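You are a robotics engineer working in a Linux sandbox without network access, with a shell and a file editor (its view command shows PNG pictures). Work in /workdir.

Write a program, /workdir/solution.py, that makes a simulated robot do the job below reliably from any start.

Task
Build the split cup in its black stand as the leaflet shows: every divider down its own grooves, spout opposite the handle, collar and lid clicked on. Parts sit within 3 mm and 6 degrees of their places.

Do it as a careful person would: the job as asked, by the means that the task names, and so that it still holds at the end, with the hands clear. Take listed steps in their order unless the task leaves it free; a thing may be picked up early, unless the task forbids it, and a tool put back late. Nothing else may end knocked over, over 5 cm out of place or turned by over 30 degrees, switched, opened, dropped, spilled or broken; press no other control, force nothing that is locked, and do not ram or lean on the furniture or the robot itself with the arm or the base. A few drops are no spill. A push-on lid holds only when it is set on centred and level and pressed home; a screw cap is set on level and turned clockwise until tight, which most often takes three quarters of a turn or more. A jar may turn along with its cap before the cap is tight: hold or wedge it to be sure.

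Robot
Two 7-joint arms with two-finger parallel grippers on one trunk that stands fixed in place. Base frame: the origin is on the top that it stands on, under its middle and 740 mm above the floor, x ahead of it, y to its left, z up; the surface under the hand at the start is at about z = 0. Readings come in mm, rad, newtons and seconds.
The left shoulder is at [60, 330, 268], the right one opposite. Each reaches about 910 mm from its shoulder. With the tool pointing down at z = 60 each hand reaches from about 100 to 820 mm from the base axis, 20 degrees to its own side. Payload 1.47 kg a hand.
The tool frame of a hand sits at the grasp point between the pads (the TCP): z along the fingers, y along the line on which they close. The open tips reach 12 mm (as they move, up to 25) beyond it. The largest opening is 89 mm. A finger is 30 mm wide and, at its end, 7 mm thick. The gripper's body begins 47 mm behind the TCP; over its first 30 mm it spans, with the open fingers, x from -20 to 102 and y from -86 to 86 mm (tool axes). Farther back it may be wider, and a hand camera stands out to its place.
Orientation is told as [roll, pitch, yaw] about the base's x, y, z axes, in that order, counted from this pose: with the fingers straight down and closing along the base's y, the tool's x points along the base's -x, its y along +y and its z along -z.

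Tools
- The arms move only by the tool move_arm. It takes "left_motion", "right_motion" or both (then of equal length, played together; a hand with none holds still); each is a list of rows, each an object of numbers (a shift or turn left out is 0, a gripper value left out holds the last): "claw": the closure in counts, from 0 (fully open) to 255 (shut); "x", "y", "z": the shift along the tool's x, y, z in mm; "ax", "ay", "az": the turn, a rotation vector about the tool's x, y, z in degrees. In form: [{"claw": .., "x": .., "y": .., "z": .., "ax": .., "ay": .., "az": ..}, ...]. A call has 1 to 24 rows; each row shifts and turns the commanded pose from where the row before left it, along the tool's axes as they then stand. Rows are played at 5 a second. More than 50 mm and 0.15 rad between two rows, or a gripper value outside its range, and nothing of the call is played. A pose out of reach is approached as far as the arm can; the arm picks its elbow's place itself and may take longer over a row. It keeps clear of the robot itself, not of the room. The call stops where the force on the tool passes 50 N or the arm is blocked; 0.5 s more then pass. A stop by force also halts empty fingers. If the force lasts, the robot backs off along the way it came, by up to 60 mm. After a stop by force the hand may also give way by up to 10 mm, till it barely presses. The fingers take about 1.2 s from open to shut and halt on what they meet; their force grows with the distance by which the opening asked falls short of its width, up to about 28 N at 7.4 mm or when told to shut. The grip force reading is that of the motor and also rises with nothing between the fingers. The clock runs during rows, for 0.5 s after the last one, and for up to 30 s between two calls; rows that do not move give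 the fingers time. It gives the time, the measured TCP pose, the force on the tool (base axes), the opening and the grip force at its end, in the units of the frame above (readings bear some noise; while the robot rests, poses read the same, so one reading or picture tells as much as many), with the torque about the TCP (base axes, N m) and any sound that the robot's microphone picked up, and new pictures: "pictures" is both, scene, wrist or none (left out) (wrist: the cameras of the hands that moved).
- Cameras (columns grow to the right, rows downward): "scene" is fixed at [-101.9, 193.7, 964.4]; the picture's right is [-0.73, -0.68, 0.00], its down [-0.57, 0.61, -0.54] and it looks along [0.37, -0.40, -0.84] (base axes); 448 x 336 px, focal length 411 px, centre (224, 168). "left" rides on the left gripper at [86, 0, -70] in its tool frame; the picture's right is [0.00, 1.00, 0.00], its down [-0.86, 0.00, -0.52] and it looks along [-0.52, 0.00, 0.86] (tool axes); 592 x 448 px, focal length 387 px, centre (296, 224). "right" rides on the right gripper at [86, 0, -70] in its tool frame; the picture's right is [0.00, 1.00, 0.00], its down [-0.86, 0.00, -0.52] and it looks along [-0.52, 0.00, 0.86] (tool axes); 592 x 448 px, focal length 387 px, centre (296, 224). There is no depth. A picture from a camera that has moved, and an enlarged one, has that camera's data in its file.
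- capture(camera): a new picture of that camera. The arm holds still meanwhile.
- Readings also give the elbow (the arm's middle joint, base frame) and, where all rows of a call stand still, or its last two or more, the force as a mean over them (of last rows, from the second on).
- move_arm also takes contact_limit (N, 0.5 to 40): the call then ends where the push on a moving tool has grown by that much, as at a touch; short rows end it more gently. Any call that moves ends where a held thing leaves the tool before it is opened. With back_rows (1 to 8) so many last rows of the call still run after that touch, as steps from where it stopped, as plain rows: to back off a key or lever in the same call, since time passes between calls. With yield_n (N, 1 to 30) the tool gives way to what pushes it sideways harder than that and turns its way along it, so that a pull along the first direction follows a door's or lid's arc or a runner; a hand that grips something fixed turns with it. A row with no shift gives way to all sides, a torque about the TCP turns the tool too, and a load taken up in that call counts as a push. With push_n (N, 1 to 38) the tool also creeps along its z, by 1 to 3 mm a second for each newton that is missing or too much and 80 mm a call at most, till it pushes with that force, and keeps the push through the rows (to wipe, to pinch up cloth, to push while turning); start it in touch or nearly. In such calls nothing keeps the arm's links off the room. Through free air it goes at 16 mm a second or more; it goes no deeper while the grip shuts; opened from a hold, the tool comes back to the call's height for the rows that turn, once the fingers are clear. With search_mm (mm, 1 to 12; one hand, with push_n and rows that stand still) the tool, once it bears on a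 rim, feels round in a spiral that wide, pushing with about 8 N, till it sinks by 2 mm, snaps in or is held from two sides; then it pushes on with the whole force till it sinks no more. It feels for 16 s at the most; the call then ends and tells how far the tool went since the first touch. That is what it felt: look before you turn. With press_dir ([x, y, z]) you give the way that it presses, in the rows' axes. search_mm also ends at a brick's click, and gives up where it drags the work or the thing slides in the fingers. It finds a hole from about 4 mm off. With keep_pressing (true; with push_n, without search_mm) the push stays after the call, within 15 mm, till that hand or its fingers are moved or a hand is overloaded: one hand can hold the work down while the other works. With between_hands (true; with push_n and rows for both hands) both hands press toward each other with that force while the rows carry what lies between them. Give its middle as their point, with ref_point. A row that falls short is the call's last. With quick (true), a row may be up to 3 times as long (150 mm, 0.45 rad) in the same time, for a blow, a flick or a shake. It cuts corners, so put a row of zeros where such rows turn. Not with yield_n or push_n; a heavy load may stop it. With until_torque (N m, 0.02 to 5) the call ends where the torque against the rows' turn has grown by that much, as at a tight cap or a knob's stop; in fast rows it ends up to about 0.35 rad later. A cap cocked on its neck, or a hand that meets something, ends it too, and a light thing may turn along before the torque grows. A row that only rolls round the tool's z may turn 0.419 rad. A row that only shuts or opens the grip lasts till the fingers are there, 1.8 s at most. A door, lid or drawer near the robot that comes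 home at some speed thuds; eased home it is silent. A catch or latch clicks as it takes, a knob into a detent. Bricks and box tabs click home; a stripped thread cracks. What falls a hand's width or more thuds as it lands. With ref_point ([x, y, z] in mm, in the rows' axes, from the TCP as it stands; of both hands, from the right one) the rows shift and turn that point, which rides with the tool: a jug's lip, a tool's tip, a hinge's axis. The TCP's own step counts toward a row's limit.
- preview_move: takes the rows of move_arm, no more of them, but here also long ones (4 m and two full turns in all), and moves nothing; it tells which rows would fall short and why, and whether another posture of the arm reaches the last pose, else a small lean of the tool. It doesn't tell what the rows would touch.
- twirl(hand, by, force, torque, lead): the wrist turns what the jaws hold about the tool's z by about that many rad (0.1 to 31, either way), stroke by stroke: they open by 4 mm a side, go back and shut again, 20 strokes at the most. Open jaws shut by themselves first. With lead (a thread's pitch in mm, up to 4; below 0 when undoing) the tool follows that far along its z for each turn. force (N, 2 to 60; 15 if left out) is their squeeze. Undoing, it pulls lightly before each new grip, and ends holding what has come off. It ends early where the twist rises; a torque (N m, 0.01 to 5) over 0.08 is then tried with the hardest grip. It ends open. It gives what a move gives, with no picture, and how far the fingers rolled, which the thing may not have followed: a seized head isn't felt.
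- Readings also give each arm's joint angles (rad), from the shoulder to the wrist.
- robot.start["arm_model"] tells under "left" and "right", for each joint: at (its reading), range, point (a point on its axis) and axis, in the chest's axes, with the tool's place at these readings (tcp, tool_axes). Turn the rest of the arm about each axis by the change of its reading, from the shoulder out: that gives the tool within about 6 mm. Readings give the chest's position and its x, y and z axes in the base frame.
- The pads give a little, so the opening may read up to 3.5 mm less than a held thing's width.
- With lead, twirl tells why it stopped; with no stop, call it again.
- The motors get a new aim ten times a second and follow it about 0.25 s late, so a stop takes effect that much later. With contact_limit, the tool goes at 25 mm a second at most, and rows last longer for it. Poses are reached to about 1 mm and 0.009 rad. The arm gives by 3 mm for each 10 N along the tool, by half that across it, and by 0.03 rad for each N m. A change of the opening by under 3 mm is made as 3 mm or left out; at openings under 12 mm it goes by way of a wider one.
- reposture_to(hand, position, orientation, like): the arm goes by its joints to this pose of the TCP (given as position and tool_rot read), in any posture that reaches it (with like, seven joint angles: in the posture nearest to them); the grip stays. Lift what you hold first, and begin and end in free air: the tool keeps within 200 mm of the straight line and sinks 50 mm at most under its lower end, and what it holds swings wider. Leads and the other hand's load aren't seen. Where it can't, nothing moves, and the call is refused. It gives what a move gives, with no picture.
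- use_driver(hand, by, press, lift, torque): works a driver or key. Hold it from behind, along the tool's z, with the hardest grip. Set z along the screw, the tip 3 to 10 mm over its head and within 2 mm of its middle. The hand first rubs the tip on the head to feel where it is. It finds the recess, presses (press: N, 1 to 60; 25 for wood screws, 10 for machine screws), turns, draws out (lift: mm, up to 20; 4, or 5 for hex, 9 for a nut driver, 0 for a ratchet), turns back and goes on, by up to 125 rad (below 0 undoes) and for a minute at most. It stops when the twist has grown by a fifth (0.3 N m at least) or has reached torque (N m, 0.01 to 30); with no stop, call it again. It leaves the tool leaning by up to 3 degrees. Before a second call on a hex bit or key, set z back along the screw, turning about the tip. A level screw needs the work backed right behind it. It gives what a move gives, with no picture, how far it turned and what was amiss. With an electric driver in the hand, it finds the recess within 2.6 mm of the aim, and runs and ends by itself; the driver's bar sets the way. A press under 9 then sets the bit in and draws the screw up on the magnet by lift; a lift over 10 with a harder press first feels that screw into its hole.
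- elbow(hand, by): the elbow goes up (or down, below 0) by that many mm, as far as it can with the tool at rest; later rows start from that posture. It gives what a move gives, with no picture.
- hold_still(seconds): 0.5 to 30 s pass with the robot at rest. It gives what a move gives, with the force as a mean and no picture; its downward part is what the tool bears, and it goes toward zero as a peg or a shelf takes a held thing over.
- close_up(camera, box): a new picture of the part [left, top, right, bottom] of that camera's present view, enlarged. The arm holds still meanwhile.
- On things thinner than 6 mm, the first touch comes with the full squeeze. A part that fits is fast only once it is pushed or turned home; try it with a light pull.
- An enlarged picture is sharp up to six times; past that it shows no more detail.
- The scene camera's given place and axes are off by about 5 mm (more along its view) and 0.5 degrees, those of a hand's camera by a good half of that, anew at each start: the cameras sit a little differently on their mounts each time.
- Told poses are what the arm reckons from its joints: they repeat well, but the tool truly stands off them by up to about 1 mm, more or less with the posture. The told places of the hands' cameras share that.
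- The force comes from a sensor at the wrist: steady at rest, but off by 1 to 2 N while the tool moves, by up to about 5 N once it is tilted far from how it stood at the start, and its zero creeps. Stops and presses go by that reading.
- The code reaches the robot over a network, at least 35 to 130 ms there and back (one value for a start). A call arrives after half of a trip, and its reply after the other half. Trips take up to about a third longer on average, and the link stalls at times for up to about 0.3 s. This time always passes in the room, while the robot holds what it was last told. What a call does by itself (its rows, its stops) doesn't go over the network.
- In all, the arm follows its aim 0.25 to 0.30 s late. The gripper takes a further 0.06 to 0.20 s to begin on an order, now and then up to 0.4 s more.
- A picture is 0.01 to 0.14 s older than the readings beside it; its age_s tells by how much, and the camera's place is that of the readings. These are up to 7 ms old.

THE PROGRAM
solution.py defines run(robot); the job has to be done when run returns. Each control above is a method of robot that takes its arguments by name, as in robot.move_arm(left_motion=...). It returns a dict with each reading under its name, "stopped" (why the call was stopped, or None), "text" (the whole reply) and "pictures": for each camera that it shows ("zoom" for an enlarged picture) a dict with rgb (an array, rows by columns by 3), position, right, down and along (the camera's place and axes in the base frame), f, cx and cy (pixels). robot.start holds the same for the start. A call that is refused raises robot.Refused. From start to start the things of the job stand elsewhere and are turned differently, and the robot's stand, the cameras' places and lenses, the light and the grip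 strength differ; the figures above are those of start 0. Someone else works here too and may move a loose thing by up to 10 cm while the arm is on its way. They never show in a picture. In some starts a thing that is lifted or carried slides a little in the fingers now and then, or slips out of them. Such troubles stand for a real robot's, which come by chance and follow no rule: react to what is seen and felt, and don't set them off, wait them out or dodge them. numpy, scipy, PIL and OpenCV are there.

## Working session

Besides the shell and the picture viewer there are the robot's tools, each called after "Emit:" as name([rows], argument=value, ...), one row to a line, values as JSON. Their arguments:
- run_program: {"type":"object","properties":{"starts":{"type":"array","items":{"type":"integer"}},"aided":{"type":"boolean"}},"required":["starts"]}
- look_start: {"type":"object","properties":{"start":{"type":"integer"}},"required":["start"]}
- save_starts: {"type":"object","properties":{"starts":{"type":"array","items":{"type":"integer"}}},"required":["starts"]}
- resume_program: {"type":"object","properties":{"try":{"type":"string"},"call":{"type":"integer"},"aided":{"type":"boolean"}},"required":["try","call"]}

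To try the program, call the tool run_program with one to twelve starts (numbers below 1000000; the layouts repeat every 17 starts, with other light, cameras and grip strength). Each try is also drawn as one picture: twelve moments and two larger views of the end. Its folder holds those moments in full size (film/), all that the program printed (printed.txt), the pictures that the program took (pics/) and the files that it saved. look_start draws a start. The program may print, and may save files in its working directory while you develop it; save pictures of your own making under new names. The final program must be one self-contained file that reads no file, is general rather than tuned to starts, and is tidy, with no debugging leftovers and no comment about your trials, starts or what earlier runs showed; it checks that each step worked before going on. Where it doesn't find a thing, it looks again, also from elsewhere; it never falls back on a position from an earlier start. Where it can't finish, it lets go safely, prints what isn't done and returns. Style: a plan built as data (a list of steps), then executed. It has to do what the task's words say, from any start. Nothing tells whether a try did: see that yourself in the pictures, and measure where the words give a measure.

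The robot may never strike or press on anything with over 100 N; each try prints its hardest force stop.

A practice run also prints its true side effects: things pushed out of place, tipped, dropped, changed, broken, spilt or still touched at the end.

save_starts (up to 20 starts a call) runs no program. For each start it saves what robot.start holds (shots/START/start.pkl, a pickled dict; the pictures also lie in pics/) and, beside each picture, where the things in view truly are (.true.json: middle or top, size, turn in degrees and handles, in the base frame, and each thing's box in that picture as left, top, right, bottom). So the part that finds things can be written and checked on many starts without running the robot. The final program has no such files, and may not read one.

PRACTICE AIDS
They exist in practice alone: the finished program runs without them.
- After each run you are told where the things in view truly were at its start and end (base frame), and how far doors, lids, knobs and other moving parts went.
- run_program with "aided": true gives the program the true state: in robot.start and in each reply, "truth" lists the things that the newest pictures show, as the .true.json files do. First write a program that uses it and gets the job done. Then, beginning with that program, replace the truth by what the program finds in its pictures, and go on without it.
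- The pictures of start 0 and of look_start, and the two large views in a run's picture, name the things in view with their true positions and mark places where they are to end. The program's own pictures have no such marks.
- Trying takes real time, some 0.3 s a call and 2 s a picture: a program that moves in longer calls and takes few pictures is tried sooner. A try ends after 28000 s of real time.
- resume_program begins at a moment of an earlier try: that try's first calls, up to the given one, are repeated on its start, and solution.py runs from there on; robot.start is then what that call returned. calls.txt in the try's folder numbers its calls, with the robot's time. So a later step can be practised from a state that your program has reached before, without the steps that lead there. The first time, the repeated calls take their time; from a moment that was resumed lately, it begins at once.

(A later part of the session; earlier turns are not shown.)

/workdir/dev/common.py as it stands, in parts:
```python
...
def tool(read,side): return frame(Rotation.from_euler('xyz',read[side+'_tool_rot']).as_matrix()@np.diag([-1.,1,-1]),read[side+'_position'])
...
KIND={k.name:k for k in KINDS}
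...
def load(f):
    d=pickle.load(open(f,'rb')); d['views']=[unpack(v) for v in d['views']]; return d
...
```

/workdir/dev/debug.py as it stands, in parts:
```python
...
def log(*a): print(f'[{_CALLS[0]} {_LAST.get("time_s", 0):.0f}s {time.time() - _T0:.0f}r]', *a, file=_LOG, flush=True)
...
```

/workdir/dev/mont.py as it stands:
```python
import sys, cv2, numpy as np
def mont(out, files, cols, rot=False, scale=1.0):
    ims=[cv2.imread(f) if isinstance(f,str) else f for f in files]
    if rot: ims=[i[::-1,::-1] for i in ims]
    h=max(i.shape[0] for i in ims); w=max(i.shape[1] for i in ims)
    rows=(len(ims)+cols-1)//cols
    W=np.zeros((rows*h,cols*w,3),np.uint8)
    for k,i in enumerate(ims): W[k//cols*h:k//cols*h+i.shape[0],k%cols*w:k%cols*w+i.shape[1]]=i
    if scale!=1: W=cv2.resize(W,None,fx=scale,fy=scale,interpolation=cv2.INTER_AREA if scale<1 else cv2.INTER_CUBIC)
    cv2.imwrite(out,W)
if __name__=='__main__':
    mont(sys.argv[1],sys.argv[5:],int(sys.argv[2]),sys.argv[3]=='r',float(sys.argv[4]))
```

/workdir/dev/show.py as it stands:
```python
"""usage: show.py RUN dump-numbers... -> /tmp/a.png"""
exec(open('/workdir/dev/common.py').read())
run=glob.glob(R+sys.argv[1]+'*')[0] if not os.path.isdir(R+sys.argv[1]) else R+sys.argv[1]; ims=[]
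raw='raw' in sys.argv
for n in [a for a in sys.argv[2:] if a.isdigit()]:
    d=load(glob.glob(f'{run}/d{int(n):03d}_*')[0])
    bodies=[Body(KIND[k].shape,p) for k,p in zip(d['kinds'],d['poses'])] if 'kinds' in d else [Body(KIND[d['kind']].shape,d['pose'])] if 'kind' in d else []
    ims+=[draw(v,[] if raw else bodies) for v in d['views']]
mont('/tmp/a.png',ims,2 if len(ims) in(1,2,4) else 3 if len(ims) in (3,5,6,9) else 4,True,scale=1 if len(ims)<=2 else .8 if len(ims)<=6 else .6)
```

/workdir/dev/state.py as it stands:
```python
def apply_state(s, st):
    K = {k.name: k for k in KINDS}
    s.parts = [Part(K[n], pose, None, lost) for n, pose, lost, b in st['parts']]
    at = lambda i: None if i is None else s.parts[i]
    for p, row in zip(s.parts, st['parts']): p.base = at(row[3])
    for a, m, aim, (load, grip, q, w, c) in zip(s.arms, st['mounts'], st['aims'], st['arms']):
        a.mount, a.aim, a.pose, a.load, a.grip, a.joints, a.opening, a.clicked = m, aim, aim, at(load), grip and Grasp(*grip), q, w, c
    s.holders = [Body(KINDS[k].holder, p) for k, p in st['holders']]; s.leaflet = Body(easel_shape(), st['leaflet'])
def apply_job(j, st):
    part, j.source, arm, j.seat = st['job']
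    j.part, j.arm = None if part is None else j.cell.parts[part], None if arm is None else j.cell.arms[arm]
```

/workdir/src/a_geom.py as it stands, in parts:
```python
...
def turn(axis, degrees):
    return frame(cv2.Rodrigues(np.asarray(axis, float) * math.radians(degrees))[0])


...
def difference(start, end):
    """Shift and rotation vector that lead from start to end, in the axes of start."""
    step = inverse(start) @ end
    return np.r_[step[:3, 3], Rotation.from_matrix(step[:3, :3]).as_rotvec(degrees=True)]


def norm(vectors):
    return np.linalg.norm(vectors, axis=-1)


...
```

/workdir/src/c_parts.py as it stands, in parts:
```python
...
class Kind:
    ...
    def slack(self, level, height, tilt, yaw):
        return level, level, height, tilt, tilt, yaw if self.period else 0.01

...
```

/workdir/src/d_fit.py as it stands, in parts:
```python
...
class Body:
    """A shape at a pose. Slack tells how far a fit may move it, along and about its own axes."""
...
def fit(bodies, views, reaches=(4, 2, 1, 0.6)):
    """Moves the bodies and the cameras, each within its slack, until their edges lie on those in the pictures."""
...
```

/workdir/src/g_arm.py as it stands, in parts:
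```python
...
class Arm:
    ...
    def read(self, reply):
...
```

Emit:
resume_program(try="018_start2", call=261, aided=true)

```text
start 2: the program ran to its end; ended at 758 s after 427 calls; force stops 0; side effects: sc handle is still touched; picture: runs/019_start2/film.png
truly, at the start (base frame, mm): cup stand middle [375.0, -182.0, 11.0], turned -48.0 degrees; split cup middle [407.0, -422.0, 49.0], turned -51.0 degrees; cup divider middle [449.0, 164.0, 47.0], turned -90.0 degrees; cup divider middle [269.0, 36.0, 47.0], turned -90.0 degrees; cup divider middle [269.0, 164.0, 47.0], turned -90.0 degrees; cup divider middle [449.0, 36.0, 47.0], turned -90.0 degrees; cup divider middle [359.0, 36.0, 47.0], turned -90.0 degrees; cup divider middle [359.0, 164.0, 47.0], turned -90.0 degrees; cup handle middle [176.0, -359.0, 7.0], turned 44.0 degrees; spout comb middle [235.0, -410.0, 26.0], turned -13.0 degrees; spout collar middle [151.0, -601.0, 19.0], turned 43.0 degrees; cup lid middle [358.0, -660.0, 25.0], turned 72.0 degrees; split cup leaflet middle [620.0, -172.0, 133.0], turned -86.0 degrees; parts board middle [358.0, 100.0, 14.0], turned -90.0 degrees; parts board middle [322.0, -522.0, 11.0], turned -103.0 degrees
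truly, at the end (base frame, mm): cup stand middle [375.0, -182.0, 11.0], turned -48.0 degrees; split cup middle [379.0, -183.0, 52.0], turned 3.0 degrees; cup divider middle [374.0, -188.0, 54.0], turned 3.0 degrees; cup divider middle [373.0, -176.0, 54.0], turned 3.0 degrees; cup divider middle [373.0, -163.0, 54.0], turned 3.0 degrees; cup divider middle [375.0, -200.0, 54.0], turned 3.0 degrees; cup divider middle [375.0, -213.0, 54.0], turned 3.0 degrees; cup divider middle [371.0, -151.0, 54.0], turned 3.0 degrees; cup handle middle [440.0, -150.0, 102.0], turned 25.0 degrees; spout comb middle [235.0, -410.0, 26.0], turned -13.0 degrees; split cup leaflet middle [620.0, -172.0, 133.0], turned -86.0 degrees; parts board middle [358.0, 100.0, 14.0], turned -90.0 degrees; parts board middle [322.0, -522.0, 11.0], turned -103.0 degrees
        ^^^^^^^^^^^^^^^^^^^^^^^^^^^^^
RuntimeError: dev cap
```

```bash
cd /workdir; cat > dev/brief.sh <<'E'
#!/bin/sh
# usage: brief.sh RUNDIRNAME [from-pattern] [lines] -> the log without plain moves
sed -n "/${2:-STEP}/,\$p" /workdir/runs/$1/log.txt | grep -v " jump \| move .*w [0-9.]* $\|contact_limit': 8\|opening 88" | sed 's/ [0-9]*s [0-9]*r\]/]/; s/err.*\] f \[/f [/; s/  */ /g; s/_[a-z_]*\.pkl//; s/the force on the tool.*//' | cut -c1-200 | head -${3:-40}
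E
sh dev/brief.sh 019_start2
```

```text
[262] =========== STEP 7 handle attempt 0
[262] GRASP handle right 66 width 46 cost 35 [ 193.8 -378.7 28.2] yaw -46.3 z[-0.4 0.42 -0.82]
[267] sight handle [ 1.05 0.1 1.34 -0.07 -0.04 -0.27] [0.9] d001
[268] right opening 66 -> 66.2 f [-0.2 0.1 -1.5]
[272] sight handle [-0.53 -0.72 -0.21 -0.06 0.1 0.06] [0.91 0.86] d002
[273] right move [ 205.9 -390.9 55. ] f [-0.3 0.1 -1.7] w 66.2 {'contact_limit': 5}
[274] right move [ 193.3 -377.5 28.8] f [-0.1 0.1 -2. ] w 66.2 {'contact_limit': 5}
[275] right opening 0 -> 46.2 f [-0.1 0.1 -1.7]
[276] right move [ 193.3 -377.5 63.8] f [-0.3 0.2 -2. ] w 46.2 {'pace': 8}
[276] HANDOVER right 0 [414.8 -31.1 192.2] yaw 18.2 z[-0.29 0.96 0.01] [391. 14.7 225. ] yaw 16.3 z[ 0.52 -0.44 -0.74]
[284] sight handle [ 0.3 -1.64 -2.05 0.07 0.39 0.31] [0.9] d003
[285] left opening 34 -> 33.7 f [ 0.1 0.4 -0.5]
[287] sight handle [-0.2 -0.36 -0.18 0.01 0.1 -0.14] [0.9 0.82] d004
[288] left move [376.1 25.9 248.5] f [ 0. 0.6 -0.4] w 33.7 {'contact_limit': 5}
[289] left move [392.4 11.9 224.8] f [ 0.2 0.5 -0.5] w 33.7 {'contact_limit': 5}
[290] left opening 0 -> 14.1 f [-0.1 0.1 -0.1]
[291] right opening 58.2 -> 58.1 f [-0.4 0.8 -2.6]
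[302] best_fit 0.82 -> 0.82 [ 0.01 -0.06 0.03 -0.07 -0. 0.05] 0.6
[302] pair d005 part [ 0.07 -0.35 0.18 -0.68 -0.11 0.45] [0.68 0.97 0.82] base [ 0.04 0.31 -0.65 0. -0.01 0.53] [0.86 0.91] rel [73.89 -0.92 84.74 -0.67 -0.21 -0.01]
[307] best_fit 0.79 -> 0.82 [-0. 0.02 -0.01 0.08 0.01 0.02] 0.6
[307] pair d006 part [ 0.05 -0.15 -0.07 0.01 -0.16 0.26] [0.7 0.87 0.82] base [-0.12 -0. -1.38 -0.33 -0.36 1.12] [0.58 0.81] rel [74.06 -1.95 66.61 0.36 0.16 -0.99]
[312] best_fit 0.82 -> 0.82 [0. 0. 0. 0. 0. 0.] 0.6
[312] pair d007 part [ 0.07 0.2 -0.01 0.09 -0.17 -0.44] [0.74 0.88 0.82] base [ 0.43 -0.23 0.66 -0.02 -0.08 1.99] [0.75 0.55] rel [73.26 -2.09 65.41 0.19 -0.28 -2.38]
[320] best_fit 0.83 -> 0.85 [-0.02 0.05 -0.04 -0.03 -0.01 0.14] 0.6
[320] pair d008 part [ 0.55 -0.32 0.37 -0.09 -0.46 0.43] [0.71 0.92 0.85] base [-0.68 0.06 -1.34 -0.15 0.22 0.91] [0.69 0.6 ] rel [74.48 -1.82 68.32 0.04 -0.85 -0.46]
[328] best_fit 0.84 -> 0.84 [-0. 0. 0. 0. 0. -0.] 0.7
[328] pair d009 part [-0.61 -0.06 -0.42 -0.03 0.18 0.08] [0.7 0.91 0.84] base [-2.03 0.88 -0.32 0.2 0.39 1.01] [0.59 0.55] rel [74.71 -1.91 67.12 -0.24 -0.38 -0.93]
[342] best_fit 0.83 -> 0.86 [-0.02 0.03 -0.02 -0.01 0.02 0.13] 0.6
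[342] pair d010 part [-0.05 -0.06 -0.01 -0.09 0.1 -0.01] [0.73 0.94 0.86] base [-1.12 0.66 -0.01 -0.04 0.17 1.2 ] [0.55 0.54] rel [74.47 -2.26 67.01 0.02 0.11 -1.22]
[347] pair d011 part [ 1.41 0.53 0.93 0.93 -0.07 -0.47] [0.7 0.94 0.86] base [ 1.89 -1.08 1.54 -0.14 -0.17 -1.46] [0.58 0.62] rel [73.42 3.18 65.99 0.96 0.22 0.8 ]
[355] best_fit 0.81 -> 0.85 [-0.01 0.12 -0.04 0.56 0.05 -0.19] 0.6
[355] pair d012 part [ 0.01 0.1 0.06 0.06 0.16 -0.05] [0.74 0.94 0.85] base [ 0.17 -0.09 0.47 -0.07 0.05 0.84] [0.66 0.56] rel [73.53 -1.1 66.01 0.29 0.1 -1.12]
[363] best_fit 0.78 -> 0.82 [-0.03 0.27 -0.11 0.73 0.08 -0.28] 0.6
[363] pair d013 part [ 0.07 -0.01 -0.04 0.04 -0.06 -0.02] [0.68 0.94 0.82] base [-0.08 0.19 -0.21 -0.04 0.09 0.36] [0.68 0.55] rel [73.51 -0.8 66.28 0.08 -0.4 -0.48]
[371] best_fit 0.77 -> 0.86 [-0.01 0.14 -0.05 0.53 0.06 -0.19] 0.6
[371] pair d014 part [-0.23 -0.1 -0.07 -0.37 0.04 0.28] [0.75 0.9 0.86] base [-0.18 0.18 0.6 0.15 0.07 0.92] [0.7 0.52] rel [73.22 -1.07 65.97 -0.43 0.14 -0.65]
[376] best_fit 0.81 -> 0.81 [ 0. 0. 0. 0. -0. -0.] 0.7
[376] pair d015 part [ 0.53 0.07 0.4 0.41 0.3 -0.53] [0.68 0.88 0.81] base [ 0.3 -0.26 0.86 0.09 0.1 1.46] [0.64 0.52] rel [73.33 -1.61 65.49 0.17 -0.07 -2.13]
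[376] TROUBLE Trouble('the handle does not go in') <- insert
[377] truth (445, -168, 101, 10, 1)
```

```bash
cd /workdir; python3 dev/show.py 019_start2 5 6 7; grep "^\[30[3-9] \|^\[310 " runs/019_start2/log.txt | grep move | cut -c1-150; grep "^\[29[2-9] \|^\[300 " runs/019_start2/log.txt | cut -c1-100
```

```text
[303 455s 301r]   left move [ 458.5 -175.4  139.3] err [-0.24 -0.11  0.16] [0.02 0.04 0.01] f [ 0.3  0.3 -0.4] w 14.1 
[304 456s 302r]   left move [ 455.5 -178.4  135.3] err [-0.34  0.19 -0.34] [0.02 0.04 0.13] f [ 0.1  0.3 -0.9] w 14.1 
[305 456s 302r]   left move [ 455.5 -178.4  131.3] err [-0.04 -0.01 -0.24] [0.02 0.04 0.13] f [ 0.1  0.7 -0.5] w 14.1 
[308 458s 305r]   left move [ 457.6 -173.1  138.5] err [ 0.18 -0.34  0.71] [ 0.08  0.18 -0.1 ] f [-0.4  0.1 -0.3] w 14.1 
[309 459s 306r]   left move [ 454.6 -176.1  134.5] err [ 0.18 -0.54  0.31] [ 0.08  0.18 -0.04] f [ 0.3  0.1 -0.7] w 14.1 
[310 460s 306r]   left move [ 454.6 -176.1  130.5] err [-0.12 -0.04  0.21] [ 0.08  0.18 -0.04] f [ 0.   0.8 -0.4] w 14.1 
[292 439s 286r]   right move [ 440.6 -117.3  191. ] err [ 0.09 -0.78 -0.28] [-0.02 -0.07 -0.24] f [-
[293 440s 287r]   right move [ 440.6 -117.3  231.3] err [-1.01 -0.48  0.12] [-0.09 -0.01 -0.24] f [-
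[295 443s 290r]   right jump [ 200.3 -715.3  330. ] yaw -70.0 z[-0. -0. -1.] err [-0.46 -0.45  0.3 ]
[297 446s 293r]   left jump [ 455.6 -179.   169.3] yaw 2.8 z[ 0.  0. -1.] err [-0.02  0.8  -0.09] dq
[298 448s 294r]   left move [ 455.6 -179.   150.2] err [0.18 0.3  0.04] [ 0.02  0.11 -0.06] f [ 0.1 
[299 451s 296r]   right jump [ 481.8 -308.5  218.4] yaw -67.3 z[-0.16  0.37 -0.92] err [-0.27 -0.79 
[300 453s 298r]   right opening 88.8 -> 88.8 f [-0.3  0.2 -1.2]
```

View /tmp/a.png

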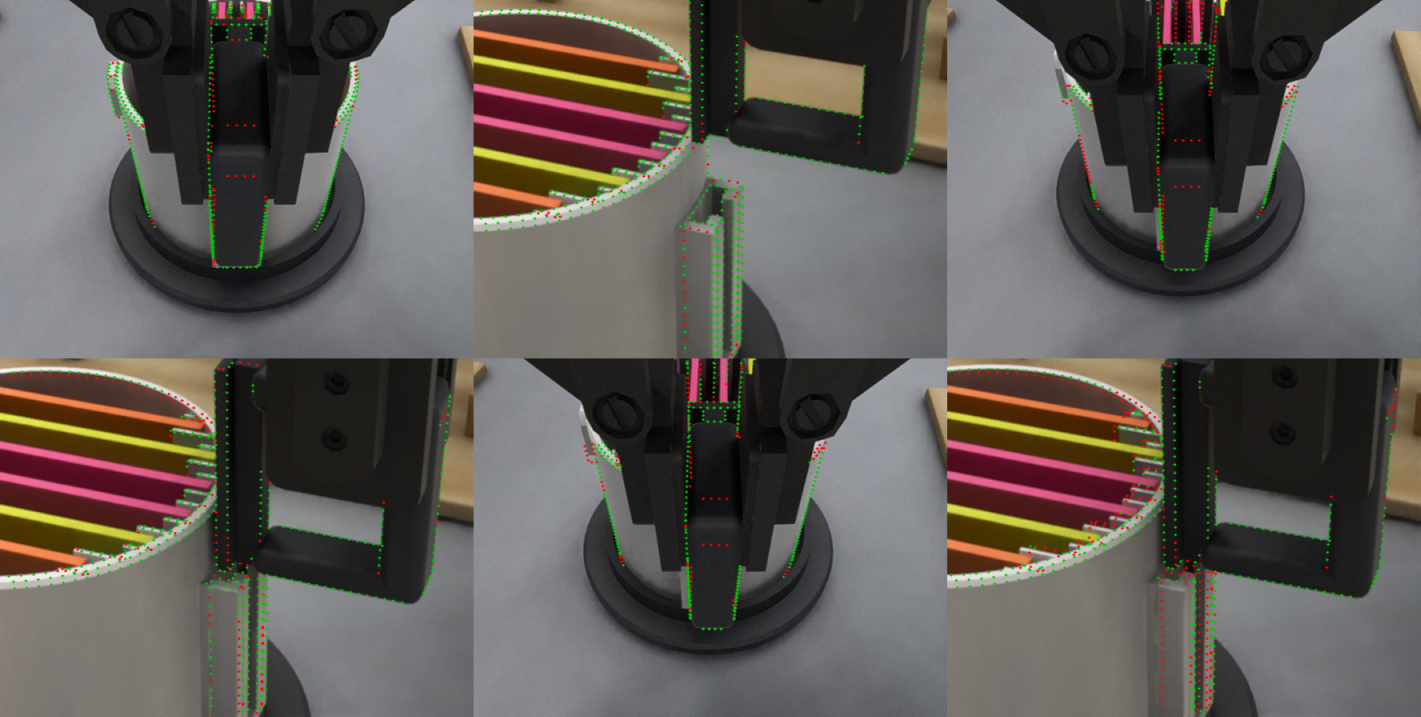

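```bash
cd /workdir; cat > /tmp/t.py <<'E'
exec(open('/workdir/dev/common.py').read())
def one(d,reaches,yaw=0,rigid=False):
    vs=[copy.copy(v) for v in d['views']]
    for v,c in zip(vs,d['cams']): v.pose=c
    k,b=[KIND[n] for n in d['kinds']]
    bs=[Body(k.shape,d['before'][0],k.slack(2,2,2,2)),Body(b.shape,d['before'][1]@turn(Z,yaw),b.slack(3,2,.5,3))]
    if rigid:
        sl=[x.slack for x in bs]
        for x in bs: x.slack=(.1,.1,.1,.02,.02,.02)
        fit(bs,vs,(4,2,1))
        for x,s in zip(bs,sl): x.slack=s
    fit(bs,vs,reaches); return bs
fs=[R+f'019_start2/d00{n}_pair_handle.pkl' for n in (5,6,7,8,9)]
for k in ('handle','collar','comb','lid','cup','pink_divider'): fs+=sorted(glob.glob(R+f'018_*/d*_pair_{k}.pkl'))[::{'pink_divider':6,'cup':4}.get(k,1)]
rows=[]
for f in fs:
    d=load(f); res=[one(d,(4,3,2,1,.6)),one(d,(2,1,.6)),one(d,(1,1,.6)),one(d,(1,1,.6),rigid=True),one(d,(2,1,.6),rigid=True)]
    ev=np.array([sum(b.evidence for b in r) for r in res]); best=res[ev.argmax()]
    rel=np.array([difference(r[1].pose,r[0].pose)[:3] for r in res]); dev=norm((rel-rel[ev.argmax()])[:,:2]); rows.append(dev)
    if dev[0]>.25 or dev[3:].min()>.25: print(f[14:].replace('_pair','')[:-4],ev.round(),dev,round(best[1].score,2))
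rows=np.array(rows); print(len(rows),(rows>.3).sum(0),rows.mean(0))
E
python3 /tmp/t.py | tail -32
```

```text
019_start2/d006_handle [246. 352. 301. 346. 346.] [2.72 0.   0.18 0.1  0.03] 0.82
019_start2/d007_handle [179. 317. 154. 312. 324.] [4.52 0.19 1.22 0.22 0.  ] 0.8
019_start2/d008_handle [188. 168. 197. 200. 209.] [0.71 0.33 0.58 0.04 0.  ] 0.63
019_start2/d009_handle [111. 146. 127. 185. 178.] [2.68 1.51 1.67 0.   0.08] 0.61
018_start7/d056_handle [421. 424. 426. 435. 434.] [0.32 0.31 0.31 0.   0.02] 0.88
018_start8/d058_handle [396. 399. 465. 462. 397.] [0.36 0.37 0.   0.01 0.39] 0.81
018_start8/d059_handle [466. 472. 485. 408. 400.] [0.09 0.02 0.   0.39 0.38] 0.83
018_start9/d053_handle [193. 490. 487. 499. 496.] [0.76 0.13 0.14 0.   0.  ] 0.88
018_start0/d058_collar [486. 725. 724. 729. 726.] [0.29 0.07 0.07 0.   0.  ] 0.85
018_start0/d059_collar [547. 532. 804. 800. 806.] [0.58 0.68 0.02 0.   0.  ] 0.83
018_start12/d060_collar [551. 790. 783. 793. 789.] [0.41 0.06 0.05 0.   0.  ] 0.88
018_start12/d061_collar [426. 629. 620. 619. 617.] [0.26 0.   0.02 0.03 0.02] 0.88
018_start3/d058_collar [426. 556. 551. 546. 549.] [0.36 0.   0.01 0.02 0.02] 0.85
018_start9/d056_collar [ 828. -512. -554. -447. -331.] [0.   0.57 0.76 0.69 0.46] 0.81
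018_start0/d063_comb [505. 499. 498. 495. 495.] [0.   0.55 0.53 0.56 0.56] 0.92
018_start12/d072_lid [507. 373. 284. 257. 384.] [0.   0.5  0.72 0.91 0.56] 0.91
018_start0/d017_cup [ 336.  -28. -104.  105.  199.] [0.   0.64 1.19 0.76 0.86] 0.65
018_start3/d032_pink_divider [1015. 1010. 1019. 1014. 1014.] [0.27 0.27 0.   0.26 0.26] 0.88
018_start9/d031_pink_divider [1039. 1039. 1042. 1065. 1041.] [0.41 0.45 0.5  0.   0.48] 0.87
137 [11 10 10  6  7] [0.13 0.07 0.08 0.05 0.05]
```

```bash
cd /workdir && wc -l src/*.py && cat src/e_find.py
```

```text
   82 src/a_geom.py
  131 src/b_shape.py
  176 src/c_parts.py
  157 src/d_fit.py
  244 src/e_find.py
   77 src/f_grasp.py
  191 src/g_arm.py
  164 src/h_cell.py
  117 src/i_scout.py
   93 src/j_handle.py
  308 src/k_build.py
 1740 total
# ---------------------------------------------------------------- finding things in a picture

SURE = 0.62     # the score from which a fit counts as the part
ON_CUP = shift(z=88)
HUES = {'pink': (335, 24, 0.33), 'orange': (18, 13, 0.5), 'yellow': (63, 17, 0.45),
        'teal': (184, 20, 0.42), 'purple': (272, 26, 0.33)}


def colour_mask(rgb, colour):
    hue, saturation, value = cv2.split(cv2.cvtColor(cv2.GaussianBlur(rgb, (0, 0), 0.7), cv2.COLOR_RGB2HSV))
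    usual = np.percentile(value, 65)
    if colour == 'black':
        return (value < 0.68 * usual) & (saturation * value < 0.2 * usual)
    if colour == 'white':
        return (value > 0.45 * usual) & (saturation < 0.3)
    if colour == 'any':
        return value >= 0
    middle, spread, least = HUES[colour]
    return (np.abs((hue - middle + 180) % 360 - 180) < spread) & (saturation > least) & (saturation * value > 18)


def on_table(place):
    return 20 < place[0] < 720 and abs(place[1]) < 900


class Matcher:
    """Slides outlines over a reduced picture and rates how well edges of the same direction lie under them."""
    BINS, BORDER = 12, 64

    def __init__(self, view, colour, factor=1.0):
        self.view, self.factor = view, factor
        rgb = cv2.resize(view.rgb, None, fx=factor, fy=factor, interpolation=cv2.INTER_AREA)
        self.mask = colour_mask(rgb, colour).astype(np.uint8)
        smooth = cv2.GaussianBlur(rgb, (0, 0), 0.7)
        du, dv = (cv2.Sobel(smooth, cv2.CV_32F, k, 1 - k) / 8 for k in (1, 0))
        uu, uv, vv = dot(du, du), dot(du, dv), dot(dv, dv)
        strength = np.sqrt(uu + vv) + 1e-3
        strength = strength ** 2 / (strength ** 2 + 16) * cv2.dilate(self.mask, np.ones((5, 5), np.uint8))
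        maps = []
        for angle in np.arange(self.BINS) * math.pi / self.BINS:
            c, s = math.cos(angle), math.sin(angle)
            response = strength * ((c * c * uu + 2 * c * s * uv + s * s * vv) / (uu + vv + 1e-3)) ** 4
            maps.append(np.pad(cv2.GaussianBlur(response, (0, 0), 0.7), self.BORDER, constant_values=0.2))
        self.maps = np.array(maps, np.float32)

    def slide(self, shape, pose, middle, reach, normal=Z):
        """The best rating within reach mm of a pose, the outline's length, and the pose moved there in a plane."""
        view = self.view
        eye = carry(inverse(pose), view.eye)
        points, along, outward, contour = shape.outline(eye)
        seen = np.flatnonzero(~shape.hides(points + 0.2 * outward, eye))
        weight = (np.where(contour, 1, 0.3) * norm(np.cross(along, unit(points - eye))))[seen]
        length = weight.sum()
        seen = seen[np.searchsorted(np.cumsum(weight), (np.arange(120) + 0.5) * length / 120)]
        pixels = view.project(carry(pose, points[seen]))
        tangent = view.project(carry(pose, points[seen] + 0.1 * along[seen])) - pixels
        bins = np.rint(np.arctan2(tangent[:, 0], -tangent[:, 1]) * self.BINS / math.pi).astype(int) % self.BINS
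        centre = carry(pose, middle)
        half = min(int(reach * self.factor * view.focal / ((centre - view.eye) @ view.pose[:3, 2])) + 1, 31)
        windows = np.lib.stride_tricks.sliding_window_view(self.maps, (2 * half + 1,) * 2, axis=(1, 2))
        corners = np.rint((pixels + 0.5) * self.factor - 0.5).astype(int) + self.BORDER - half
        corners = np.clip(corners, 0, np.array(windows.shape[2:0:-1]) - 1)
        ratings = windows[bins, corners[:, 1], corners[:, 0]].mean(axis=0)
        row, column = np.unravel_index(ratings.argmax(), ratings.shape)
        pixel = view.project(centre) + np.array([column - half, row - half]) / self.factor
        return ratings.max(), length * shape.spacing, shift(*(view.on_plane(pixel, centre, normal) - centre)) @ pose

    def blobs(self, height, radius):
        """Places where the colour stands out from its surroundings in a patch of about this radius, clearest first."""
        view, mask = self.view, self.mask.astype(np.float32)
        spread = 0.5 * radius * view.focal * self.factor / view.eye[2]
        contrast = cv2.GaussianBlur(mask, (0, 0), spread) - cv2.GaussianBlur(mask, (0, 0), 2 * spread)
        highest = cv2.dilate(contrast, np.ones((2 * int(spread) + 1,) * 2, np.uint8))
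        peaks = (contrast == highest) & (contrast > 0.005)
        pixels = np.argwhere(peaks)[np.argsort(-contrast[peaks]), ::-1]
        return view.on_plane((pixels + 0.5) / self.factor - 0.5, Z * height)


def reduced_matcher(view, kind, place, grain):
    """A matcher whose pixels are grain mm wide at a place."""
    return Matcher(view, kind.colour, min(1.0, norm(place - view.eye) / view.focal / grain))


def merit(match):
    """Sorts a matcher's results; of two with the same rating, the longer outline comes first."""
    rating, length, _ = match
    return (0.3 - rating) * length ** 0.25


def resting_poses(kind, rests, step, tipped):
    """Poses in which a part may lie with its middle over the origin: level, or tipped by a board's edge."""
    tips = [np.eye(4)] + [turn(spoke(way), 8) for way in range(0, 360, 60) if tipped]
    poses = []
    for rest, tip in itertools.product(rests, tips):
        period = kind.period if abs(rest[2, 2]) > 0.999 else 360
        for yaw in np.arange(0, max(period, 1), step):
            pose = tip @ turn(Z, yaw) @ frame(rest[:3, :3]) @ shift(*-kind.middle)
            lowest = np.min(carry(pose, kind.sketch.edges[:, :3])[:, 2] - kind.sketch.edges[:, 12])
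            poses.append(shift(z=rest[2, 3] + BOARD / 2 - min(lowest, pose[2, 3])) @ pose)
    return poses


def rate_poses(matcher, kind, poses, place, reach):
    """Poses about a place as (rating, pose), the likeliest first."""
    pixel = matcher.view.project(place)
    rated = []
    for pose in poses:
        x, y, _ = matcher.view.on_plane(pixel, carry(pose, kind.middle))
        shape = kind.stowed if kind.in_holder(pose) else kind.sketch
        rated.append(matcher.slide(shape, shift(x, y) @ pose, kind.middle, reach))
    return [(rating, pose) for rating, _, pose in sorted(rated, key=merit)]


def sightings(view, kind, rests):
    """Poses in which a wide picture may show a part of this kind, as (rating, pose), the likeliest first."""
    matcher = Matcher(view, kind.colour)
    if kind.colour not in HUES and kind.radius > 50:
        pixels = np.stack(np.meshgrid(*(np.arange(25, size, 54) for size in view.size)), axis=-1).reshape(-1, 2)
        seeds, most, step, reach = view.on_plane(pixels, kind.middle), None, 45, 45
    else:
        seeds, most, step, reach = matcher.blobs(kind.middle[2], kind.radius), 15, 8, 0.6 * kind.radius
    poses = resting_poses(kind, rests, step, False)
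    seeds = [seed for seed in seeds[~view.hidden(seeds)] if on_table(seed)][:most]
    best = sorted((rate_poses(matcher, kind, poses, seed, reach)[0] for seed in seeds), key=lambda item: -item[0])
    found = []
    for rating, pose in best:
        if all(norm(carry(pose - other, kind.middle)) > 30 for _, other in found):
            found.append((rating, pose))
    return found


def colour_share(kind, trace):
    if len(trace.points) < 6:
        return 0.0
    mask = colour_mask(trace.view.rgb, kind.colour).astype(np.float32)
    return float(np.average(sample(mask, trace.inside), weights=trace.weight))


def refine(kind, pose, views, reaches=(4, 2.5, 1.5, 0.8, 0.6)):
    """Fits a loose part from a guess; a wrong colour lowers the score."""
    body = Body(kind.stowed if kind.in_holder(pose) else kind.shape, pose, kind.slack(6, 4, 4, 8))
    traces = fit([body], [copy.copy(view) for view in views], reaches)
    doubt = min(1.0, max(colour_share(kind, trace) for trace in traces) / 0.4)
    body.score, body.evidence = body.score * doubt, min(body.evidence, body.evidence * doubt)
    return body


def polish(kind, body, views):
    """Fits again from lookalike and nearby poses and keeps what the pictures confirm best."""
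    nudges = np.random.default_rng(0).normal(size=(3, 6)) * 2
    nearby = [shift(*kind.middle) @ offset(nudge) @ shift(*-kind.middle) for nudge in (*nudges, *-nudges)]
    for other in kind.lookalikes + (nearby + kind.lookalikes if 0.3 < body.score < 0.85 else []):
        body = max(body, refine(kind, body.pose @ other, views, (2, 1, 0.6)), key=lambda fitted: fitted.evidence)
    return body


def best_fit(kind, body, guesses, views):
    """The fit itself if it is beyond doubt; else the best of it and those from the likeliest guesses."""
    if body.score > 0.85:
        return body
    rough = sorted((refine(kind, pose, views, (2,)) for pose in guesses), key=lambda fitted: -fitted.evidence)
    return max([body] + [refine(kind, fitted.pose, views, (2, 1, 0.6)) for fitted in rough[:4]],
               key=lambda fitted: fitted.evidence)


def slid_poses(kind, pose, normal, views):
    """The likeliest poses into which a part may have slid and swung between pads that face along a normal."""
    middle = carry(pose, kind.middle)
    view = max(views, key=lambda view: abs(unit(middle - view.eye) @ normal))
    matcher = reduced_matcher(view, kind, middle, 1.0)
    swung = (shift(*middle) @ turn(normal, swing) @ shift(*-middle) @ pose for swing in range(-88, 89, 4))
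    rated = sorted((matcher.slide(kind.sketch, pose, kind.middle, 30, normal) for pose in swung), key=merit)
    for _, _, pose in rated[:10]:
        yield pose


def fit_pair(part, base, views, guesses):
    """Fits a part and its base together; the guesses are tried where the part isn't as thought."""
    taker = Body(base.kind.shape, base.pose, base.kind.slack(3, 2, 0.5, 3))
    held = Body(part.kind.shape, part.pose, part.kind.slack(2, 2, 2, 2))
    fit([held, taker], views, (4, 3, 2, 1, 0.6))
    steady = [copy.copy(view) for view in views]
    for view in steady:
        view.blockers, view.slack = [*view.blockers, taker], FIXED
    held = best_fit(part.kind, refine(part.kind, held.pose, steady, (1, 0.6)), guesses, steady)
    score, held.slack = held.score, part.kind.slack(2, 2, 2, 2)
    fit([held, taker], views, (1, 0.6))
    held.score = score
    return held, taker


def likeliest(view, kind, place, poses, grain, count):
    """The best fit from so many unlike poses that rate highest in the picture reduced to grain mm a pixel."""
    starts = []
    for _, pose in rate_poses(reduced_matcher(view, kind, place, grain), kind, poses, place, 20):
        if len(starts) < count and all(norm(difference(pose, other)) > 10 for other in starts):
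            starts.append(pose)
    rise = (view.eye - place) / (view.eye - place)[2] * BOARD / 2
    fits = [refine(kind, shift(*side * rise) @ pose, [view], (4 * grain, 2.5 * grain, 1.5 * grain, 1, 0.6))
            for pose in starts for side in SIDES]
    return polish(kind, max(fits, key=lambda body: body.evidence), [view])


def recognise(view, kind, place, fallen):
    """The best fit of a part about a place in an enlarged picture. One that has fallen may lie any way up."""
    level = ON_CUP if fallen and place[2] > ON_CUP[2, 3] else np.eye(4)
    grain = 0.5 + 0.01 * kind.radius
    poses = resting_poses(kind, [level @ rest for rest in kind.rests], 6, fallen or kind in (CUP, COLLAR, LID))
    body = likeliest(view, kind, place, poses, grain, 3)
    if fallen and body.score < 0.8:
        ups = [spoke(137.5 * k) * math.sqrt(1 - z * z) + Z * z for k, z in enumerate(np.linspace(-0.999, 0.999, 160))]
        poses = resting_poses(kind, [level @ lean(up, Z) for up in ups], 12, False)
        body = max(body, likeliest(view, kind, place, poses, 2 * grain, 12), key=lambda fitted: fitted.evidence)
    return body


def find_leaflet(views):
    """The leaflet's pose, or None; it faces the robot."""
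    best_rating, best = 0.36, None
    for view in views:
        matcher = Matcher(view, 'white')
        for x, y, yaw in itertools.product(range(440, 660, 50), range(-600, 601, 50), range(-12, 13, 2)):
            if view.shows([x, y, 0], -100):
                rating, _, pose = matcher.slide(LEAFLET.shape, shift(x, y) @ turn(Z, yaw), 0 * Z, 26)
                if rating > best_rating:
                    best_rating, best = rating, pose
    return best


def camera_mount(pictures, guess, opening):
    """Where a hand's camera sits in the tool frame, told by the open fingers in its pictures."""
    fingers = finger_shape(opening)
    blend = dict(pictures[0], rgb=np.mean([picture['rgb'] for picture in pictures], axis=0))
    view = View(blend, guess)
    starts = [Body(fingers, guess @ shift(x, y) @ inverse(guess), (4, 4, 4, 0.2, 0.2, 0.2))
              for x, y in itertools.product((-5, 0, 5), repeat=2)]
    for body in starts:
        fit([body], [view], (4, 3, 2, 1, 0.6))
    best = max(starts, key=lambda body: body.score)
    best.slack = (4, 4, 4, 0.3, 0.3, 0.3)
    fit([best], [View(picture, guess) for picture in pictures], (0.8, 0.5))
    return inverse(best.pose) @ guess, best.score
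```

```bash
cd /workdir && cat src/d_fit.py
```

```text
# ---------------------------------------------------------------- fitting shapes to pictures

FIXED = (0.01, 0.01, 0.01, 0.002, 0.002, 0.002)


@dataclass(eq=False)
class Body:
    """A shape at a pose. Slack tells how far a fit may move it, along and about its own axes."""
    shape: Shape
    pose: np.ndarray
    slack: tuple = (5, 5, 5, 5, 5, 5)
    score: float = 0.0
    evidence: float = 0.0
    scores: list = field(default_factory=list)


def told_pose(picture):
    axes = np.array([picture['right'], picture['down'], picture['along']], float).T
    return frame(Rotation.from_matrix(axes).as_matrix(), picture['position'])


class View:
    """A picture with its camera; blockers are the bodies that may stand in the way."""

    def __init__(self, picture, pose, blockers=(), slack=FIXED):
        self.pose = pose
        self.focal = float(picture['f'])
        self.centre = np.array([picture['cx'], picture['cy']], float) - 0.5
        self.rgb = np.asarray(picture['rgb'], np.float32)
        self.size = np.array(self.rgb.shape[1::-1])
        self.blockers, self.slack = list(blockers), slack

    @property
    def eye(self):
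        return self.pose[:3, 3]

    def project(self, points):
        local = carry(inverse(self.pose), points)
        return local[..., :2] / np.maximum(local[..., 2:], 1) * self.focal + self.centre

    def shows(self, points, margin=3):
        pixels = self.project(points)
        return np.all((pixels > margin) & (pixels < self.size - 1 - margin), axis=-1)

    def on_plane(self, pixels, point, normal=Z):
        """Where the lines of sight through the pixels meet a plane; far off, if they don't."""
        flat = (np.asarray(pixels, float) - self.centre) / self.focal
        rays = flat @ self.pose[:3, :2].T + self.pose[:3, 2]
        return self.eye + rays / np.maximum(rays @ normal / ((point - self.eye) @ normal), 1e-5)[..., None]

    def hidden(self, points, bodies=()):
        hidden = np.zeros(len(points), bool)
        for body in (*bodies, *self.blockers):
            back = inverse(body.pose)
            hidden[~hidden] = body.shape.hides(carry(back, points[~hidden]), carry(back, self.eye))
        return hidden


def sample(image, pixels):
    grid = np.asarray(pixels, np.float32).reshape(-1, 2)
    padded = np.resize(grid, (len(grid) // 1024 + 1, 1024, 2))
    values = cv2.remap(image, padded, None, cv2.INTER_LINEAR, borderMode=cv2.BORDER_REPLICATE)
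    return values.reshape(-1, *image.shape[2:])[:len(grid)].reshape(*np.shape(pixels)[:-1], *image.shape[2:])


class Trace:
    """The picture's edges that lie within some reach of a body's visible edges."""
    STEPS = 14

    def __init__(self, body, view, bodies, reach):
        self.body, self.view = body, view
        points, along, outward, contour = body.shape.outline(carry(inverse(body.pose), view.eye))
        lifted = carry(body.pose, points + 0.2 * outward)
        seen = view.shows(lifted)
        seen[seen] = ~view.hidden(lifted[seen], bodies)
        self.points, self.weight = points[seen], np.where(contour, 1, 0.4)[seen]
        if not seen.any():
            return
        world = carry(body.pose, self.points)
        self.pixels = view.project(world)
        along = along[seen] @ body.pose[:3, :3].T
        self.weight *= norm(np.cross(along, unit(world - view.eye)))
        self.inside = view.project(carry(body.pose, self.points - 0.9 * outward[seen]))
        tangent = unit(view.project(world + 0.1 * along) - self.pixels)
        self.normal = tangent[:, ::-1] * [1, -1]
        self.scale = view.focal / np.median((world - view.eye) @ view.pose[:3, 2])
        step = max(0.5, reach * self.scale / (self.STEPS - 2))
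        blur = max(0.6, 0.6 * step)
        across = np.arange(-self.STEPS, self.STEPS + 1) * step
        beside = np.linspace(-1, 1, 5) * max(1.5, 0.3 * body.shape.spacing * self.scale)
        grid = (self.pixels[:, None, None] + self.normal[:, None, None] * across[:, None, None]
                + tangent[:, None, None] * beside[:, None])
        patch = sample(cv2.GaussianBlur(view.rgb, (0, 0), blur), grid)
        slopes = (patch[:, 2:] - patch[:, :-2]) * (blur + 0.6) / step
        slope = np.maximum(norm(slopes.mean(axis=2)) - 0.7 * norm(slopes.std(axis=2)), 0)
        before, middle, after = slope[:, :-2], slope[:, 1:-1], slope[:, 2:]
        peak = np.where((middle > before) & (middle >= after) & (middle > 6), middle, 0)
        exact = across[2:-2] + step * 0.5 * (after - before) / np.maximum(2 * middle - before - after, 1e-6)
        best = np.argsort(-peak, axis=1)[:, :4]
        self.offsets = np.take_along_axis(np.where(peak > 0, exact, 0), best, axis=1)
        strength = np.take_along_axis(peak, best, axis=1)
        self.strength = strength / (strength + 15) * np.sqrt(strength / (strength[:, :1] + 1e-6))

    def match(self, tolerance):
        """For each point, the way in pixels to the likeliest edge and the trust in it."""
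        moved = dot(self.view.project(carry(self.body.pose, self.points)) - self.pixels, self.normal)
        gaps = self.offsets - moved[:, None]
        trust = self.strength * np.exp(-0.5 * (gaps / max(tolerance * self.scale, 0.7)) ** 2)
        best = np.arange(len(gaps)), trust.argmax(axis=1)
        return gaps[best], trust[best]

    def score(self):
        """The share of the visible edges that the picture confirms."""
        if len(self.points) < 6:
            return 0.0
        gaps, trust = self.match(0.3)
        confirmed = (trust > 0.05) & (np.abs(gaps) < max(0.35 * self.scale, 0.9))
        return float(np.average(confirmed, weights=self.weight))

    def rates(self):
        """How the points move across their edges as the body, and as the camera, is shifted and turned."""
        to_camera = inverse(self.view.pose) @ self.body.pose
        local = carry(to_camera, self.points)
        rate = np.c_[self.normal, -dot(self.normal, local[:, :2]) / local[:, 2]] * self.view.focal / local[:, 2:]
        own = rate @ to_camera[:3, :3]
        return np.c_[own, np.radians(np.cross(self.points, own))], -np.c_[rate, np.radians(np.cross(local, rate))]


def fit(bodies, views, reaches=(4, 2, 1, 0.6)):
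    """Moves the bodies and the cameras, each within its slack, until their edges lie on those in the pictures."""
    things = [*bodies, *views]
    priors = [thing.pose for thing in things]
    stiffness = np.concatenate([thing.slack for thing in things]) ** -2.0
    for reach in reaches:
        traces = [Trace(body, view, bodies, reach) for body in bodies for view in views]
        for tolerance in reach * np.array([0.6, 0.5, 0.4, 0.3, 0.3]):
            matrix = np.diag(stiffness)
            pull = stiffness * np.concatenate([difference(t.pose, p) for t, p in zip(things, priors)])
            for trace in (t for t in traces if len(t.points)):
                gaps, trust = trace.match(tolerance)
                noise = math.hypot(1.0, (0.2 + 0.4 * reach) * trace.scale)
                weight = trust * trace.weight / noise ** 2
                rates = np.hstack(trace.rates())
                slots = np.concatenate([6 * things.index(t) + np.arange(6) for t in (trace.body, trace.view)])
                matrix[np.ix_(slots, slots)] += rates.T @ (rates * weight[:, None])
                pull[slots] += rates.T @ (weight * gaps)
            for thing, step in zip(things, np.linalg.solve(matrix, pull).reshape(-1, 6)):
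                thing.pose = thing.pose @ offset(step)
    for body in bodies:
        own = [trace for trace in traces if trace.body is body]
        body.scores = [trace.score() for trace in own]
        lengths = [trace.weight.sum() * body.shape.spacing + 1e-6 for trace in own]
        body.score = float(np.average(body.scores, weights=lengths))
        body.evidence = (body.score - 0.55) * sum(lengths)
    return traces
```

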